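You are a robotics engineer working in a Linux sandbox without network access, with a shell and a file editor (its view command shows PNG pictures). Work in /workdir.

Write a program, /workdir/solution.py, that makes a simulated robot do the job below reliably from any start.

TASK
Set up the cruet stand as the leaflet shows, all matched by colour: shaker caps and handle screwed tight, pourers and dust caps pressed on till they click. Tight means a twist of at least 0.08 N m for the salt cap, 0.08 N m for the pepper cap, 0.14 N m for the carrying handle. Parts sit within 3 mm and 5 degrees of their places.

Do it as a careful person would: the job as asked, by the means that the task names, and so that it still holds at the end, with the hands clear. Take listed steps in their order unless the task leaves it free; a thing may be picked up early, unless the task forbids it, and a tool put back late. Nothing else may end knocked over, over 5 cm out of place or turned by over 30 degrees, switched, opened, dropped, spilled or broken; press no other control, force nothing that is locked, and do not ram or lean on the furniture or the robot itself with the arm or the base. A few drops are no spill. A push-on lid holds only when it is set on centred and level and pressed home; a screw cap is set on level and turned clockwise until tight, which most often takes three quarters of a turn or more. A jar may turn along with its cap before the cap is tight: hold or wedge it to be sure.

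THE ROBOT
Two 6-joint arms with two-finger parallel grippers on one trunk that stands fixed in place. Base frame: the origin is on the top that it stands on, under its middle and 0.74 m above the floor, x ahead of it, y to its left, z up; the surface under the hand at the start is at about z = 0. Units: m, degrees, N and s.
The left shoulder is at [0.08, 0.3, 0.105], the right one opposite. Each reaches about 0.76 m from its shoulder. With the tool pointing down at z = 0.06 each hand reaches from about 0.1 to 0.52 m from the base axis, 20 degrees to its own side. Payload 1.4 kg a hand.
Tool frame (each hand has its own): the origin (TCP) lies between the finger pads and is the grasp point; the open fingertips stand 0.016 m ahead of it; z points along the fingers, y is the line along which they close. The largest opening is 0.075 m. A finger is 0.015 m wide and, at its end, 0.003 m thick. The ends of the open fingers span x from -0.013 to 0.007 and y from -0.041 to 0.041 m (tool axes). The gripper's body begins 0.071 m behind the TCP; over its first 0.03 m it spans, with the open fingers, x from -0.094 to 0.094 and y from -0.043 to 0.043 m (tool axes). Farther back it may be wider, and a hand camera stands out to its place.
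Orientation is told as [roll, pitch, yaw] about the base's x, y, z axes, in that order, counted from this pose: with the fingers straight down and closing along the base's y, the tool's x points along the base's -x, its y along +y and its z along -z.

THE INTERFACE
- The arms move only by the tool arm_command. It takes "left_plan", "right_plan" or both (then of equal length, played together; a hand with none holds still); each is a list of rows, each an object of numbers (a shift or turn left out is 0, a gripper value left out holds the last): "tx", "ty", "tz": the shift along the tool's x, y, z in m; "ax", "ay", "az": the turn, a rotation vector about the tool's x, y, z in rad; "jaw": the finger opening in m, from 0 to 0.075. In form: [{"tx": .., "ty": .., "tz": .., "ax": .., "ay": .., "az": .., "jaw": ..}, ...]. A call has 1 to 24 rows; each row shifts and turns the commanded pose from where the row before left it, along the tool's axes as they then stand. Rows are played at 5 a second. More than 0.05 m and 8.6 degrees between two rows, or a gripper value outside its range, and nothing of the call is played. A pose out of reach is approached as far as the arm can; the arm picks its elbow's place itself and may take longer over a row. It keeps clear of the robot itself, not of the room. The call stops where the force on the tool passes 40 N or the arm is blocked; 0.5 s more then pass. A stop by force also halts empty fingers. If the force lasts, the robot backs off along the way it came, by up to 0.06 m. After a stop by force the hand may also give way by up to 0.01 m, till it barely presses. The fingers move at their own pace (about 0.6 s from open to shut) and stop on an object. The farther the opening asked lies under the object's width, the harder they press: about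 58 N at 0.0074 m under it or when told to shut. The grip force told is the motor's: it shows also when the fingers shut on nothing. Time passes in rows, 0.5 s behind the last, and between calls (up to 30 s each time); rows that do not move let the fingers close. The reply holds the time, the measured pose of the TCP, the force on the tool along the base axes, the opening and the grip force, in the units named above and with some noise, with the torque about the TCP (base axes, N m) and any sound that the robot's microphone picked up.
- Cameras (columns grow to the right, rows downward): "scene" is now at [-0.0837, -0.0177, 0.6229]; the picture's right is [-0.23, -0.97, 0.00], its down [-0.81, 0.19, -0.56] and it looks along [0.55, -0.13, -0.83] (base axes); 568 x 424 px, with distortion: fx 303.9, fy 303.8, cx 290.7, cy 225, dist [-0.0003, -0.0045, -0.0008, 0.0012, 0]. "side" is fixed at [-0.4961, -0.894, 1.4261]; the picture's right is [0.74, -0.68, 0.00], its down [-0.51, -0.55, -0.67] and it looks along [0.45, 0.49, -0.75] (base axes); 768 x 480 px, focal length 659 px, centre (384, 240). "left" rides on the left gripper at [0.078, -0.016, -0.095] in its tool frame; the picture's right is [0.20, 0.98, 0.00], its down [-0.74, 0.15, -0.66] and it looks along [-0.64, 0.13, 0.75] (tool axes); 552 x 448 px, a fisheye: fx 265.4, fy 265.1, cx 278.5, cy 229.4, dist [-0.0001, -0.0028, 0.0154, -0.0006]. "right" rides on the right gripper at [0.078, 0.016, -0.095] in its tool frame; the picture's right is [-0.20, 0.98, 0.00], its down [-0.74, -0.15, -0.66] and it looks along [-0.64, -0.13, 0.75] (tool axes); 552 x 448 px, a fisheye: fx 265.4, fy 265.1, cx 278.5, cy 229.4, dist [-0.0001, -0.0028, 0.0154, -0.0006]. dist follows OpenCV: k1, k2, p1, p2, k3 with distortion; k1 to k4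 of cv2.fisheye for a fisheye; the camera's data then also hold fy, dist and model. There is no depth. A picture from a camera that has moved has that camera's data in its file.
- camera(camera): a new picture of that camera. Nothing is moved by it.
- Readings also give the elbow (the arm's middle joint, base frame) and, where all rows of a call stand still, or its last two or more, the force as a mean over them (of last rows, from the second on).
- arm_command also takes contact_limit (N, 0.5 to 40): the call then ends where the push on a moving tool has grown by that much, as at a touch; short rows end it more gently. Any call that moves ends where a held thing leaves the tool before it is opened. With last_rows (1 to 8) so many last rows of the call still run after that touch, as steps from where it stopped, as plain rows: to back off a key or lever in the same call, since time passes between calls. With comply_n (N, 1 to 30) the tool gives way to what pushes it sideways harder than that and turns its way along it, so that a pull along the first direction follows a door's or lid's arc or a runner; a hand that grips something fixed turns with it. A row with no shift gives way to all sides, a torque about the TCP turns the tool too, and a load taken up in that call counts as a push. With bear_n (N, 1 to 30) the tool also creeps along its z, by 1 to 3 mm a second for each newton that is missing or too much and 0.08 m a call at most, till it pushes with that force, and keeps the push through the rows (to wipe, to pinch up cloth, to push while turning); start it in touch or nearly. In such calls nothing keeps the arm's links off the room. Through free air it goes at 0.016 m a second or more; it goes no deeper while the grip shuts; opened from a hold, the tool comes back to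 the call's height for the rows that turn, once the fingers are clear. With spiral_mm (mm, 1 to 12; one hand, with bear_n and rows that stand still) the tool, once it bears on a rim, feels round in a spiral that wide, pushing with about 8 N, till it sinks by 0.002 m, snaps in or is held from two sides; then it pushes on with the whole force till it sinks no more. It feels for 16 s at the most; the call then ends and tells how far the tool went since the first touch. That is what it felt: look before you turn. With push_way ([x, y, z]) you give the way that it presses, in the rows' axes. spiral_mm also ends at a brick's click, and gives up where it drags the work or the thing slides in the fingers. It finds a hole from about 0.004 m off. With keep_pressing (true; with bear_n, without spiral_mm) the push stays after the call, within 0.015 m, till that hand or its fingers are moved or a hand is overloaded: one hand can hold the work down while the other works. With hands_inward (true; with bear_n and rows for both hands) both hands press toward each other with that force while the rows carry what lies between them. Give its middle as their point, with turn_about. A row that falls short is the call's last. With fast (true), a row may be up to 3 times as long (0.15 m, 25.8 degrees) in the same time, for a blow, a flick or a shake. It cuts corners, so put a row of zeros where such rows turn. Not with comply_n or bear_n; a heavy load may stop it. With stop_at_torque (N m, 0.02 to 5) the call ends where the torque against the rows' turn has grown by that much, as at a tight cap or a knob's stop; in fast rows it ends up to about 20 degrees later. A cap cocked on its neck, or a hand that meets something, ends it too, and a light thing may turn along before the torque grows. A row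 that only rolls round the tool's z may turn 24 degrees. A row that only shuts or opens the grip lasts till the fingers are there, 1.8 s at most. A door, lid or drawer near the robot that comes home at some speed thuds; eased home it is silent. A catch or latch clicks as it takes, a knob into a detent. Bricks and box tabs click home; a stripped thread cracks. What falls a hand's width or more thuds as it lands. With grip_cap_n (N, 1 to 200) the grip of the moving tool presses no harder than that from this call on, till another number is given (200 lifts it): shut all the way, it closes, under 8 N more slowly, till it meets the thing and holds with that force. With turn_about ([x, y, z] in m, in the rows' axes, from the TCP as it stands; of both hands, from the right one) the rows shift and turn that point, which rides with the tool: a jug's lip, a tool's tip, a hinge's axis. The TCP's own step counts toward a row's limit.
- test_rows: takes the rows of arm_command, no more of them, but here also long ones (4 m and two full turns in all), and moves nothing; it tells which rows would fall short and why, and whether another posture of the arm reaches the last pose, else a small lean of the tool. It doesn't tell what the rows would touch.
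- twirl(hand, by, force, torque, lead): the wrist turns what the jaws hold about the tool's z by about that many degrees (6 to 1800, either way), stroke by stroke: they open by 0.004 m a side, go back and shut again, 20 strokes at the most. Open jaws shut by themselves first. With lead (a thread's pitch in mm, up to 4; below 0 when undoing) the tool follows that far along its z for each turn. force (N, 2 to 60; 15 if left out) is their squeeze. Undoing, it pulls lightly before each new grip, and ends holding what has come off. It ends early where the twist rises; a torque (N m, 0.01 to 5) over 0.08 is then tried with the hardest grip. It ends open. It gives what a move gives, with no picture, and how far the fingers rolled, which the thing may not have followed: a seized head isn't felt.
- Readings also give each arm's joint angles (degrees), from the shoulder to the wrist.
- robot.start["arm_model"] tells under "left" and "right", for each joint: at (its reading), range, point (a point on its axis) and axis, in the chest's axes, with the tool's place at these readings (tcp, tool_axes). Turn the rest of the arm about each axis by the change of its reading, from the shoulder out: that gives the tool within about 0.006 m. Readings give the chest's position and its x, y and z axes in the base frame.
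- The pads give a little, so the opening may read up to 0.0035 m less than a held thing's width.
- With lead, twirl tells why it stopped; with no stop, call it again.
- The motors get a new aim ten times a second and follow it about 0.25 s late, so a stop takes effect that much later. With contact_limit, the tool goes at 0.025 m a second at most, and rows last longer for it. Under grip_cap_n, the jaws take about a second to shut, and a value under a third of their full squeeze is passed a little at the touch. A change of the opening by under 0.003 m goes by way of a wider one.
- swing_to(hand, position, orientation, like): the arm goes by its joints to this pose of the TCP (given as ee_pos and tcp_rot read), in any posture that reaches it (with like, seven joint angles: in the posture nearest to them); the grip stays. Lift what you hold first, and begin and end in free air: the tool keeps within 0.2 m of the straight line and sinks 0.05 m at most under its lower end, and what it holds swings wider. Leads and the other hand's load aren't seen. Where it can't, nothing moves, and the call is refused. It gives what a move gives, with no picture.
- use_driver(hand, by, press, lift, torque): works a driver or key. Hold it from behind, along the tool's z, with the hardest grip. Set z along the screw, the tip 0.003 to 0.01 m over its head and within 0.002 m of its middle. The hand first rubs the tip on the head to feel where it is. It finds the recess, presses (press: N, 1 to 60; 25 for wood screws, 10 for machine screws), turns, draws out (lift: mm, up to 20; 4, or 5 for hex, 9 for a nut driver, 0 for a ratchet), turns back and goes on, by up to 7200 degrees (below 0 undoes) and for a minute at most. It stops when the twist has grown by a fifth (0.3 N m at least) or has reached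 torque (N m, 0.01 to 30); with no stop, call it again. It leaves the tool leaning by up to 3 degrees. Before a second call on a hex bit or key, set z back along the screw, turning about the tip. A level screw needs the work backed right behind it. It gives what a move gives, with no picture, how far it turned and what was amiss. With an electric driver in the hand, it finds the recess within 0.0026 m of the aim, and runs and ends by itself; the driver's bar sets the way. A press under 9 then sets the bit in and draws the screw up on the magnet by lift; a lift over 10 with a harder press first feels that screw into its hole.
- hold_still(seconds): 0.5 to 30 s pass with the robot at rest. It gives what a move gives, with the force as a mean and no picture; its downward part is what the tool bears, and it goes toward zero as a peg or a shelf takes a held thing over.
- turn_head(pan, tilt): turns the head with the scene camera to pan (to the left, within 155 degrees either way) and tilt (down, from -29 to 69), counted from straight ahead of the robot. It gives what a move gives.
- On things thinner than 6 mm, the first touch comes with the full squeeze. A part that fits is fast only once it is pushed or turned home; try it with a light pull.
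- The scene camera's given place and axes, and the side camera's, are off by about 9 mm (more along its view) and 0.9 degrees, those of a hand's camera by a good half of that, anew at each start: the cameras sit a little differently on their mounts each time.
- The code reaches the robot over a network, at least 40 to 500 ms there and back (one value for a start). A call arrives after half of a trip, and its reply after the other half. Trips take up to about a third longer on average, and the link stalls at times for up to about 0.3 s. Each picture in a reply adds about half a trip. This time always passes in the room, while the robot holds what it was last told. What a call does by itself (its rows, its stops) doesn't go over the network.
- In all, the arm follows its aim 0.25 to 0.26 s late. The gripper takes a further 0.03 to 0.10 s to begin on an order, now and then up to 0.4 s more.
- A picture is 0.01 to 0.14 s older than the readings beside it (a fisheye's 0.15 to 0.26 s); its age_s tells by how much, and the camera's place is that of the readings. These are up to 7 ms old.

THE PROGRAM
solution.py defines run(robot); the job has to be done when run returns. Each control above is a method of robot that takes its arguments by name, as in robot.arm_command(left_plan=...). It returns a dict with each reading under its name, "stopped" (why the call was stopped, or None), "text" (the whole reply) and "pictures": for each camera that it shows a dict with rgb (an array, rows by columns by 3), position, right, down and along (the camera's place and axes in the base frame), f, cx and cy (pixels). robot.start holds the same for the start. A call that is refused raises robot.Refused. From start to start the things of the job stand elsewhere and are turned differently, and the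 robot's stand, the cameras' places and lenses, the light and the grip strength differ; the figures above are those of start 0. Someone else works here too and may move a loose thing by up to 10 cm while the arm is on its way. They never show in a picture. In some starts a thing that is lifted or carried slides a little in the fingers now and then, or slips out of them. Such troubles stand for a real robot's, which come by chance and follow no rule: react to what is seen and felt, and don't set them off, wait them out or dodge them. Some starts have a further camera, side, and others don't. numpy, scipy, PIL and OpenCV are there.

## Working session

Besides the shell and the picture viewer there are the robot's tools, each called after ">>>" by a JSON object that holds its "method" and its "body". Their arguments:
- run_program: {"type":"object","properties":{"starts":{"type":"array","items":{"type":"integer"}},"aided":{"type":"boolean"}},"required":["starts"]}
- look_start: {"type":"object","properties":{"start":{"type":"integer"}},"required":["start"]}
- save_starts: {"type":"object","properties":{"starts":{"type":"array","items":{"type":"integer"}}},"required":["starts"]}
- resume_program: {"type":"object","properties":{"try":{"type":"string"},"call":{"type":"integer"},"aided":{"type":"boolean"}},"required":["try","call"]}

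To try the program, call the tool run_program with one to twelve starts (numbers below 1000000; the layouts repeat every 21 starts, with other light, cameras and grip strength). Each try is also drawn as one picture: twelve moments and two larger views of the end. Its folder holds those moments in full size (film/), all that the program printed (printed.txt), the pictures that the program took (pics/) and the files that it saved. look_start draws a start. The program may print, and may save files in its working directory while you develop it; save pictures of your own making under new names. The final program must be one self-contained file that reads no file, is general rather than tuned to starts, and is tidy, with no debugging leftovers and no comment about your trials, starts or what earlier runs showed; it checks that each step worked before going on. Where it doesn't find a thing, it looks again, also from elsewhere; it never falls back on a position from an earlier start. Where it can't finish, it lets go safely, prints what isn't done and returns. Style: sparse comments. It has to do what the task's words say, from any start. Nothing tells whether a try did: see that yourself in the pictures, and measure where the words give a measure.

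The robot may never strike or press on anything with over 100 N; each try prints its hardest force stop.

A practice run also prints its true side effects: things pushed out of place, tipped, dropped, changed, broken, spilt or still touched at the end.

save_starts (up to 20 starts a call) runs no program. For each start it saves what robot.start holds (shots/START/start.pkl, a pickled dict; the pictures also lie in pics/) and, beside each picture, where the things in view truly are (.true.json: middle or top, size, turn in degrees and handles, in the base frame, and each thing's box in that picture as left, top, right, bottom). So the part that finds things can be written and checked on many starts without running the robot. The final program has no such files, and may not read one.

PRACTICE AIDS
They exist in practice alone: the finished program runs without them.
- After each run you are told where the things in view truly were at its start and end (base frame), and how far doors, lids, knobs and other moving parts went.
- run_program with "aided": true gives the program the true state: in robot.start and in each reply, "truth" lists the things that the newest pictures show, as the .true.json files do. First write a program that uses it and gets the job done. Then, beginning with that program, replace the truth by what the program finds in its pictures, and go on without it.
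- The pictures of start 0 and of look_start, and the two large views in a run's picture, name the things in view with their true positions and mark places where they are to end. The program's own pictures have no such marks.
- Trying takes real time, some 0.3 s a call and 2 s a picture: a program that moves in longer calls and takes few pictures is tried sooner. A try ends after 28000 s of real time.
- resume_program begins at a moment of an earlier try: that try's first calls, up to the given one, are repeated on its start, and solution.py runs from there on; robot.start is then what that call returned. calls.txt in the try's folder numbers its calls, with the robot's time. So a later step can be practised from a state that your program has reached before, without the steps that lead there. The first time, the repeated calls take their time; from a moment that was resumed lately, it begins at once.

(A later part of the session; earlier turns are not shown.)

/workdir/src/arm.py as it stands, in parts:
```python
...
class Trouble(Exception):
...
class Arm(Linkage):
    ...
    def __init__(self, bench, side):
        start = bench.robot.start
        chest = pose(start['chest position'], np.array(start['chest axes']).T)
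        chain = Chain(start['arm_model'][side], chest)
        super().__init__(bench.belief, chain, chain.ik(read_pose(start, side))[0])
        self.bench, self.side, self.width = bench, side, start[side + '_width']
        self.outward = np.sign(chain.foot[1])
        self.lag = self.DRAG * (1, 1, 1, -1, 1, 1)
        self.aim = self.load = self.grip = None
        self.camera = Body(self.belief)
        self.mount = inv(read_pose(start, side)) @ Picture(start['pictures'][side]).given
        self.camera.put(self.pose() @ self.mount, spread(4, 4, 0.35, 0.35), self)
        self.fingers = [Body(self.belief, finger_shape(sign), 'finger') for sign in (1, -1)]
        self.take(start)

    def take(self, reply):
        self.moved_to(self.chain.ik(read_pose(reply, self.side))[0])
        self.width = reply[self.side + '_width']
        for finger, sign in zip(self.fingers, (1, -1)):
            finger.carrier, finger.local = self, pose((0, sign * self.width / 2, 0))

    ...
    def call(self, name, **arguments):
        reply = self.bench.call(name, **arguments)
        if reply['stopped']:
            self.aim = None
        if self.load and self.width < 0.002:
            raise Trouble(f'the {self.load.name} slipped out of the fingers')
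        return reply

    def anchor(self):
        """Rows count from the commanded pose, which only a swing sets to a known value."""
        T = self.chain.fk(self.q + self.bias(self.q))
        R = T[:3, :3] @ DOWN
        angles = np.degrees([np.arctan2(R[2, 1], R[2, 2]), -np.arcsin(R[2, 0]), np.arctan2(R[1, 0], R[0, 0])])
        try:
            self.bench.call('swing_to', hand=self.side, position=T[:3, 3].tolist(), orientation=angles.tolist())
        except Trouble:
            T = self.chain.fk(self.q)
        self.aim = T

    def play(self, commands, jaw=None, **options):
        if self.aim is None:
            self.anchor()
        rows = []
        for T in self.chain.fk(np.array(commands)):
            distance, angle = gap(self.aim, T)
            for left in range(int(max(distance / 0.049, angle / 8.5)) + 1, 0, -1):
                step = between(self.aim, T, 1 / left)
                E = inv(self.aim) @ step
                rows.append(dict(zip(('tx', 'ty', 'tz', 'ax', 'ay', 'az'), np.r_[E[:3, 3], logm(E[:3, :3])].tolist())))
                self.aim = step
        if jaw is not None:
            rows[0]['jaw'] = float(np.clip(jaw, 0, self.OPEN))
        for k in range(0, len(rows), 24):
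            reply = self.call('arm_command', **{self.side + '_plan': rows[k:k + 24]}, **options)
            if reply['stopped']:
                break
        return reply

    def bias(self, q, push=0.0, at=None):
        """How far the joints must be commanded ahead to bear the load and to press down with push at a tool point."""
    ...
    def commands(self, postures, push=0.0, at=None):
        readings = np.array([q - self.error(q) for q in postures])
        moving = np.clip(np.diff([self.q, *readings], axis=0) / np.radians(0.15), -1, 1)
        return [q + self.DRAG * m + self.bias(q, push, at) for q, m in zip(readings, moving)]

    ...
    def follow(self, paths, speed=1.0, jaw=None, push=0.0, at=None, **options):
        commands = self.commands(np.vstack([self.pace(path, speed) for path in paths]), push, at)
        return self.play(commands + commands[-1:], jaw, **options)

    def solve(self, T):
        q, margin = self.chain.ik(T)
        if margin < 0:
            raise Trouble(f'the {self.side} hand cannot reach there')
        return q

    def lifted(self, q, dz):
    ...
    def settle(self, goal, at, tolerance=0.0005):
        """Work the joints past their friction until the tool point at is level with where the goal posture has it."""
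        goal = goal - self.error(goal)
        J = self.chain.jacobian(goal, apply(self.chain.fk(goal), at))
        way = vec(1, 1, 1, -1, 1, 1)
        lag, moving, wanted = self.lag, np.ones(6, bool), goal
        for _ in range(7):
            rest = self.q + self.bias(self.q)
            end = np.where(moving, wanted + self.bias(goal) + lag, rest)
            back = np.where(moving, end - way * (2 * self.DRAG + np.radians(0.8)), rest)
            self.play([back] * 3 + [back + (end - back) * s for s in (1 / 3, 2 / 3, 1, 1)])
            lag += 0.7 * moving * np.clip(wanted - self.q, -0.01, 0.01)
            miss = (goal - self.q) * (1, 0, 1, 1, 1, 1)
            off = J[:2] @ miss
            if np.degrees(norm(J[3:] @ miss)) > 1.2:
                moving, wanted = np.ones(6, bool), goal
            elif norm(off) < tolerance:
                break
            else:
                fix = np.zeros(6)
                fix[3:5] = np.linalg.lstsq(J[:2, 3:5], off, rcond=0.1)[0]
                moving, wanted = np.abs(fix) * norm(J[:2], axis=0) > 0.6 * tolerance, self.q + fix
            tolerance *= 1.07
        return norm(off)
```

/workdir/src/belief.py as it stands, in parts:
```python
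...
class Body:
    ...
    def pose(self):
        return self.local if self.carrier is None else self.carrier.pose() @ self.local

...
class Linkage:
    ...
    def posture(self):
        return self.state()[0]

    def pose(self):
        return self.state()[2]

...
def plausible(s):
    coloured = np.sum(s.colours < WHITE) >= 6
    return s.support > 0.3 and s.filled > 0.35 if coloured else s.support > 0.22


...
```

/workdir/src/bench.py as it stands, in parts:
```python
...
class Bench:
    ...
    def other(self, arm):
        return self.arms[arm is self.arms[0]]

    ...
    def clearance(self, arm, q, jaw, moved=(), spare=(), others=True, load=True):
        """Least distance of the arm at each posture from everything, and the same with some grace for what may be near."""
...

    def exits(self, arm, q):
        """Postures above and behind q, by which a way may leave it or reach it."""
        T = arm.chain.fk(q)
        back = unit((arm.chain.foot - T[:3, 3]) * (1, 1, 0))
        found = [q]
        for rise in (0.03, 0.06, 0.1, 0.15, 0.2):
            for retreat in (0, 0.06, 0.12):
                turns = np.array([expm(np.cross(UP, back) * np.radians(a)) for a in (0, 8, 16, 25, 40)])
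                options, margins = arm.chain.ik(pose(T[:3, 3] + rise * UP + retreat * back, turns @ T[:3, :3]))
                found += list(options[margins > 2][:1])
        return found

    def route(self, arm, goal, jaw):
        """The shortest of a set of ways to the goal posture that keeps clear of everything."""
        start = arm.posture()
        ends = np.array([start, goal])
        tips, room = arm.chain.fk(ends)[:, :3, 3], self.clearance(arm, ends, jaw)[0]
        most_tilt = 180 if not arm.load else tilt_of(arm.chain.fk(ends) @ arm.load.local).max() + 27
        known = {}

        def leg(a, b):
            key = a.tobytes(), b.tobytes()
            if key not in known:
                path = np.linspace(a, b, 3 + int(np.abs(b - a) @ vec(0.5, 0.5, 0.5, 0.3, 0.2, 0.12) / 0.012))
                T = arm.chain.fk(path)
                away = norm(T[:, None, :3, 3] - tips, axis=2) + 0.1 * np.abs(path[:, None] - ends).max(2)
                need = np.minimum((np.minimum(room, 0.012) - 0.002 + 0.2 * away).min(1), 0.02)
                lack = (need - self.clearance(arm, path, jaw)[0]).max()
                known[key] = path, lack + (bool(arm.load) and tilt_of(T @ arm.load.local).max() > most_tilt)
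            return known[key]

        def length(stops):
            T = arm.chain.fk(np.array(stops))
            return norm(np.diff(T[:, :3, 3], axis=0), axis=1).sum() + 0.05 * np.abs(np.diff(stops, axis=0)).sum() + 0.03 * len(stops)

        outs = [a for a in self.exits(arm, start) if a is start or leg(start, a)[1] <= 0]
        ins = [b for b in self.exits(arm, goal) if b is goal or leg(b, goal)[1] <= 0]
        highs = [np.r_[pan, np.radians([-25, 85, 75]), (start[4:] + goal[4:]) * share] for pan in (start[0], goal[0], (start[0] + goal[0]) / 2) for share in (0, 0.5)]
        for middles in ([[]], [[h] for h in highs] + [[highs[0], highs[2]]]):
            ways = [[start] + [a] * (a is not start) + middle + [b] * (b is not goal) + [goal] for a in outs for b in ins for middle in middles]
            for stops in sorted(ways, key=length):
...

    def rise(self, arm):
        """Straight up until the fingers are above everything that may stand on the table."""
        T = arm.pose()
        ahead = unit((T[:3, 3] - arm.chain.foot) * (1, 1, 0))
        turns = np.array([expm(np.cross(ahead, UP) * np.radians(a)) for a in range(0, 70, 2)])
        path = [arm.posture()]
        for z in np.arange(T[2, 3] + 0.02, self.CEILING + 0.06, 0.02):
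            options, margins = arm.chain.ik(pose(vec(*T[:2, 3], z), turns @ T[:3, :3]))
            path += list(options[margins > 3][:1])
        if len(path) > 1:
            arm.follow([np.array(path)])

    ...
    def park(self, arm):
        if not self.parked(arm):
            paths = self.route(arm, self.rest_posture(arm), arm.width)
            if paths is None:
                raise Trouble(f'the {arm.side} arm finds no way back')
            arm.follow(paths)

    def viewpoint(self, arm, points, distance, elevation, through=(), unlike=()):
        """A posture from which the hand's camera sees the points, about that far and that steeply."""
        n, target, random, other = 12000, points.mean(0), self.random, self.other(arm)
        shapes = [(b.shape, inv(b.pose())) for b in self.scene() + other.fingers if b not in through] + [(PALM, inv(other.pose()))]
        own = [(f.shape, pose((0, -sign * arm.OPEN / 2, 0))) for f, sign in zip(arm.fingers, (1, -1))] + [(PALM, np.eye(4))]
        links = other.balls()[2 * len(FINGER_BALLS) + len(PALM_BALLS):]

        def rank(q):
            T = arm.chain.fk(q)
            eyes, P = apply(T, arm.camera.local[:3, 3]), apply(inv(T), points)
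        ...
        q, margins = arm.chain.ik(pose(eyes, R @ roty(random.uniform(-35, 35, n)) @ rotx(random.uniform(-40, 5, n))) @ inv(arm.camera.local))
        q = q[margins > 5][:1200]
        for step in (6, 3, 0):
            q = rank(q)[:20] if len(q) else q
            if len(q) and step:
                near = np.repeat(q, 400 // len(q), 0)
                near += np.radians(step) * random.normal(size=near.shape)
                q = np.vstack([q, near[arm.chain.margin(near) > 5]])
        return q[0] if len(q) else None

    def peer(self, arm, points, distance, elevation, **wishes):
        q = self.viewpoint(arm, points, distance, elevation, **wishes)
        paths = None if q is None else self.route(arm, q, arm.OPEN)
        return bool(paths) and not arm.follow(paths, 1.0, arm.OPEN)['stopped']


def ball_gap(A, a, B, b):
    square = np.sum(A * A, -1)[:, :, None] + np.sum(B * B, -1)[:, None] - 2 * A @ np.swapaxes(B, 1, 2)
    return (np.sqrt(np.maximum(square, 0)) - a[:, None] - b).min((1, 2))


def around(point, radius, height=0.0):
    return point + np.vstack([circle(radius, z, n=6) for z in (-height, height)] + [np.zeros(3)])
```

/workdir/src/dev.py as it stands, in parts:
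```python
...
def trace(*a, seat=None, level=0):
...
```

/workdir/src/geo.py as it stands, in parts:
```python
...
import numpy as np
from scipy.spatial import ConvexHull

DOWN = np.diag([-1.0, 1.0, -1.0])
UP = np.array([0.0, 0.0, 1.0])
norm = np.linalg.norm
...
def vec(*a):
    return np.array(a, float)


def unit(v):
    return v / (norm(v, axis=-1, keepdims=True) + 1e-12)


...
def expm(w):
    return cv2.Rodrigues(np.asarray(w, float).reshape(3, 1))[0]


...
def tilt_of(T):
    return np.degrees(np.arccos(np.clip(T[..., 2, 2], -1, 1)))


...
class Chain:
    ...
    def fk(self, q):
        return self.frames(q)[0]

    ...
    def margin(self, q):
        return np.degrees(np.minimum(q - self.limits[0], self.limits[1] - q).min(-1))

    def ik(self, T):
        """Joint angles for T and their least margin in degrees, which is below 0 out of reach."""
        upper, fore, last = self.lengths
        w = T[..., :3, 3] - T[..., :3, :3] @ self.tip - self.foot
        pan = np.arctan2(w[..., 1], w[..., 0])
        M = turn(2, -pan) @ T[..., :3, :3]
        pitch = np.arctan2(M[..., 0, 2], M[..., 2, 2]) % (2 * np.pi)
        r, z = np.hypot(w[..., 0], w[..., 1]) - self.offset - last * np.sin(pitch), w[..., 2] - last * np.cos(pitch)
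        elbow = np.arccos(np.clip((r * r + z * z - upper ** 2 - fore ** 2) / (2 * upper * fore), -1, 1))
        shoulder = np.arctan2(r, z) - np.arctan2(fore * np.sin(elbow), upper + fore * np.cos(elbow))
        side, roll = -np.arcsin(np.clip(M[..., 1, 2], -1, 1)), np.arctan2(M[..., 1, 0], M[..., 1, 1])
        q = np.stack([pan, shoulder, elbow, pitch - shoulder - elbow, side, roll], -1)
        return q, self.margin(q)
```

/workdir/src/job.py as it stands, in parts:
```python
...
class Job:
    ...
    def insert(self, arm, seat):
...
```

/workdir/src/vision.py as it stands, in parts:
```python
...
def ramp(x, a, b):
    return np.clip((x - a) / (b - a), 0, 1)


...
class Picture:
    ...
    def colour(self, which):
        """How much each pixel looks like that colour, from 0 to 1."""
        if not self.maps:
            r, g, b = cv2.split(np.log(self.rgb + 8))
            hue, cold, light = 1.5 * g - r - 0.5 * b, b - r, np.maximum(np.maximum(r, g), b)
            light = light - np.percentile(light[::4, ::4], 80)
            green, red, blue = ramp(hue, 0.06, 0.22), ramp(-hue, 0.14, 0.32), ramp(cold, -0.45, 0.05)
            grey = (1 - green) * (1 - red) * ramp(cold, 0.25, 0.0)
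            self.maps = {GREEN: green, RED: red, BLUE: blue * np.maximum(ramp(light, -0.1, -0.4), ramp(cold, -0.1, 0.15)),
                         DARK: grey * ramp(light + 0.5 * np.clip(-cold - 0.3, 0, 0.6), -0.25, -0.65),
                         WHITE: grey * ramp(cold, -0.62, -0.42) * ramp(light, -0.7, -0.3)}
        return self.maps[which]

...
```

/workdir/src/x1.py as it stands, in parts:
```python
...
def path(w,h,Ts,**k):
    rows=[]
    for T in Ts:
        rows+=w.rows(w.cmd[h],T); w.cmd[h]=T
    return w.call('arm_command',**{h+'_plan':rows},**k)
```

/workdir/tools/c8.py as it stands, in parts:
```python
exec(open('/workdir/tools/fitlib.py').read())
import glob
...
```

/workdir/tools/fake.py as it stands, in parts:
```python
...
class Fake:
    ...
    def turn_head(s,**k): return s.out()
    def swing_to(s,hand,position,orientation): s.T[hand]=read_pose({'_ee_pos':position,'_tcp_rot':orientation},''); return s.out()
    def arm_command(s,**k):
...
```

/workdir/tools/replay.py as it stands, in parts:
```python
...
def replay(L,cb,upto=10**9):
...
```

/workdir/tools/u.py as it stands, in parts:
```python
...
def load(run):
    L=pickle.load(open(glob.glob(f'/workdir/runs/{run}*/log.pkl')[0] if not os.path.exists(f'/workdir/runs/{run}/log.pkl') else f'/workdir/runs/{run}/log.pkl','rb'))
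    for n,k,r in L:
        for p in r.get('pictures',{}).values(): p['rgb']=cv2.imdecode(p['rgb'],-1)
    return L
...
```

```bash
cd /workdir/src && python3 - <<'E'
def sub(f,a,b,n=1):
    s=open(f).read(); assert a in s,(f,a); open(f,'w').write(s.replace(a,b,n))
sub('vision.py',"ramp(cold, -0.45, 0.05)","ramp(cold, -0.62, -0.25)")
sub('vision.py',"BLUE: blue * np.maximum(ramp(light, -0.1, -0.4), ramp(cold, -0.1, 0.15))","BLUE: blue * (1 - green) * np.maximum(ramp(light + 0.6 * np.clip(-cold - 0.1, 0, 1), -0.1, -0.5), ramp(cold, -0.1, 0.15))")
sub('belief.py',"s.filled > 0.35","s.filled > 0.3")
sub('geo.py',"import ConvexHull\n","import ConvexHull\n")
sub('geo.py',"from scipy.spatial","from scipy.sparse.csgraph import dijkstra\nfrom scipy.spatial")
sub('arm.py',"        if reply['stopped']:\n            self.aim = None","        if reply['stopped'] or 'out of reach' in reply['text']:\n            self.aim = None")
sub('arm.py',"""        self.width = reply[self.side + '_width']
""","""        self.width, self.joints = reply[self.side + '_width'], list(reply[self.side + '_joint angles'])
""")
sub('arm.py','''"""Rows count from the commanded pose, which only a swing sets to a known value."""
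        T = self.chain.fk(self.q + self.bias(self.q))''','''"""Rows count from the commanded pose, which creeps and which only a swing sets to a known value."""
        T = self.chain.fk(self.chain.limited(self.q + self.bias(self.q)))''')
sub('arm.py',"orientation=angles.tolist())","orientation=angles.tolist(), like=self.joints)")
sub('arm.py',"""        self.aim = T

    def play(self, commands, jaw=None, **options):
        if self.aim is None:
            self.anchor()
        rows = []
        for T in self.chain.fk(np.array(commands)):""","""        self.aim, self.played = T, 0

    def play(self, commands, jaw=None, push=0.0, **options):
        if self.aim is None or self.played > 12 and not push:
            self.anchor()
        rows, self.played = [], self.played + 1
        for T in self.chain.fk(self.chain.limited(np.array(commands))):""")
sub('arm.py',"            if reply['stopped']:\n                break\n        return reply","            if self.aim is None:\n                break\n        return reply")
sub('arm.py',"return self.play(commands + commands[-1:], jaw, **options)","return self.play(commands + commands[-1:], jaw, push, **options)")
sub('arm.py',"self.aim = self.load = self.grip = None","self.aim, self.load, self.grip, self.played = None, None, None, 0")
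sub('arm.py',"            lag += 0.7 * moving * np.clip(wanted - self.q, -0.01, 0.01)","            lag[:] = np.clip(lag + 0.7 * moving * np.clip(wanted - self.q, -0.01, 0.01), -0.028, 0.028)")
sub('geo.py',"    def ik(self, T):","    def limited(self, q):\n        return np.clip(q, self.limits[0] + 0.008, self.limits[1] - 0.008)\n\n    def ik(self, T):")
s=open('bench.py').read()
a=s.index('    def exits('); b=s.index('    def rise(')
s=s[:a]+'''    def exits(self, arm, q):
        """Postures above and behind q, by which a way may leave it or reach it."""
        T = arm.chain.fk(q)
        back = unit((arm.chain.foot - T[:3, 3]) * (1, 1, 0))
        turns = np.array([expm(np.cross(UP, back) * np.radians(a)) for a in (0, 8, 16, 25, 40)])
        shifts = [rise * UP + retreat * back for rise in (0.03, 0.06, 0.1, 0.15, 0.2) for retreat in (0, 0.06, 0.12)]
        found = []
        for shift in shifts + [-0.05 * T[:3, 2], 0.05 * back]:
            options, margins = arm.chain.ik(pose(T[:3, 3] + shift, turns @ T[:3, :3]))
            found += list(options[margins > 2][:1])
        return found

    def route(self, arm, goal, jaw):
        """The shortest way to the goal posture, through a net of postures, that keeps clear of everything."""
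        ends = np.array([arm.posture(), goal])
        tips, room = arm.chain.fk(ends)[:, :3, 3], self.clearance(arm, ends, jaw)[0]
        most_tilt = arm.load and tilt_of(arm.chain.fk(ends) @ arm.load.local).max() + 27

        def free(q):
            T = arm.chain.fk(q)
            away = norm(T[:, None, :3, 3] - tips, axis=2) + 0.1 * np.abs(q[:, None] - ends).max(2)
            clear = self.clearance(arm, q, jaw)[0] >= np.minimum((np.minimum(room, 0.012) - 0.002 + 0.2 * away).min(1), 0.02)
            return clear & (tilt_of(T @ arm.load.local) <= most_tilt) if arm.load else clear

        share = self.random.uniform(-0.2, 1.2, (120, 1))
        high = ends[0] + share * (goal - ends[0]) + self.random.normal(0, 0.25, (120, 6))
        high[:, 1:4] = np.radians(self.random.uniform((-50, 50, 10), (25, 125, 85), (120, 3)))
        stops = np.vstack([*self.exits(arm, ends[0]), *self.exits(arm, goal), high[arm.chain.margin(high) > 5]])
        stops = np.vstack([ends, stops[free(stops)][:70]])
        P = arm.chain.fk(stops)[:, :3, 3]
        lengths = norm(P[:, None] - P, axis=2) + 0.05 * np.abs(stops[:, None] - stops).sum(2) + 0.03
        legs = {}
        for _ in range(500):
            before, way, here = dijkstra(lengths, indices=1, return_predecessors=True)[1], [], 0
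            while here != 1:
                there = before[here]
                if there < 0:
                    return None
                if (here, there) not in legs:
                    steps = np.abs(stops[there] - stops[here]) @ vec(0.5, 0.5, 0.5, 0.3, 0.2, 0.12) / 0.012
                    legs[here, there] = np.linspace(stops[here], stops[there], 3 + int(steps))
                    if not (free(legs[here, there][1::6]).all() and free(legs[here, there]).all()):
                        lengths[here, there] = lengths[there, here] = 0
                        break
                way.append(legs[here, there])
                here = there
            else:
                return way
        return None

    def travel(self, arm, goal, jaw=None):
        width = arm.width if jaw is None else max(jaw, arm.width)
        paths = self.route(arm, goal, width)
        if paths is None and not self.other(arm).grip:
            self.park(self.other(arm))
            paths = self.route(arm, goal, width)
        if paths is None:
            raise Trouble(f'the {arm.side} arm finds no free way')
        self.drive(arm, paths, jaw)

    def drive(self, arm, paths, jaw=None):
        arm.follow(paths, 0.7 if arm.load else 1.0, jaw)
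        if np.degrees(np.abs(arm.posture() - paths[-1][-1]).max()) > 3.5:
            raise Trouble(f'the {arm.side} arm was stopped on its way')

'''+s[b:]
s=s.replace("""finds no way back')
            arm.follow(paths)""","""finds no way back')
            self.drive(arm, paths)""")
s=s.replace("        return q[0] if len(q) else None\n","        return q\n").replace('"""A posture from which the hand','"""The best postures from which the hand').replace("def viewpoint(","def viewpoints(")
a=s.index('    def peer('); b=s.index('def ball_gap')
s=s[:a]+'''    def peer(self, arm, points, distance, elevation, **wishes):
        for farther in (1, 1.2, 1.5):
            for q in self.viewpoints(arm, points, distance * farther, elevation, **wishes)[:1]:
                paths = self.route(arm, q, arm.OPEN)
                if paths:
                    self.drive(arm, paths, arm.OPEN)
                    return True
            trace('   no viewpoint', arm.side, farther)
        return False


'''+s[b:]
open('bench.py','w').write(s)
E
cd ../tools; sed -i 's/def swing_to(s,hand,position,orientation)/def swing_to(s,hand,position,orientation,like)/' fake.py;  python3 fake.py 0 13 4 2>&1 | head -40
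cat > /tmp/t.py <<'E'
import sys; sys.path.insert(0,'/workdir/tools')
from replay import *
for run in ('013_start3','013_start6','013_start4'):
    D={}
    def cb(job,i,views,S,truth):
        for s in S:
            if s.share>.25 and len(s.P)>20: D.setdefault(s.body.name,[]).append((s.support,s.filled,s.contrast))
    replay(load(run),cb,90)
    print(run,' '.join('%s %s'%(k,np.percentile(v,10,axis=0)) for k,v in D.items() if 'salt' in k or 'pepper' in k))
E
python3 /tmp/t.py
```

```text
salt shaker True 46; pepper shaker True 89; salt cap True 334; pepper cap True 540; oil cruet True 585; vinegar cruet True 632; oil pourer True 704; vinegar pourer True 771; oil dust cap True 832; vinegar dust cap True 901; carrying handle True 1385; 
 0 22s
salt shaker True 47; pepper shaker True 94; salt cap: the right hand cannot reach there
salt cap True 372; pepper cap True 604; oil cruet True 645; vinegar cruet True 691; oil pourer True 762; vinegar pourer True 831; oil dust cap True 900; vinegar dust cap True 969; carrying handle True 1458; 
 13 25s
salt shaker True 49; pepper shaker True 95; salt cap True 326; pepper cap True 549; oil cruet True 596; vinegar cruet True 640; oil pourer True 710; vinegar pourer True 778; oil dust cap True 840; vinegar dust cap True 903; carrying handle True 1401; 
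 4 20s
013_start3 salt shaker [0.44 0.43 0.4 ] pepper shaker [0.55 0.63 0.54] salt cap [0.84 0.78 0.78] pepper cap [0.81 0.84 0.54]
013_start6 salt shaker [0.46 0.37 0.35] pepper shaker [0.58 0.63 0.58] salt cap [0.84 0.76 0.74] pepper cap [0.82 0.99 0.99]
013_start4 salt shaker [0.54 0.43 0.43] pepper shaker [0.58 0.5  0.47] salt cap [0.83 0.79 0.79] pepper cap [0.7  0.84 0.02]
```

```bash
cd /workdir; ls; wc -l src/*.py; cat build.sh
```

```text
build.sh
old
out
pics
runs
shots
solution.py
src
start0
tools
   175 src/arm.py
   315 src/belief.py
   280 src/bench.py
   109 src/dev.py
   166 src/geo.py
   333 src/job.py
    88 src/parts.py
   125 src/plan.py
    89 src/things.py
   204 src/vision.py
    33 src/x0.py
   166 src/x1.py
    26 src/x2.py
    23 src/x3.py
    30 src/x4.py
    53 src/x5.py
  2215 total
#!/bin/sh
cd /workdir/src && for f in "$@"; do cat $f.py; done > /workdir/solution.py
```

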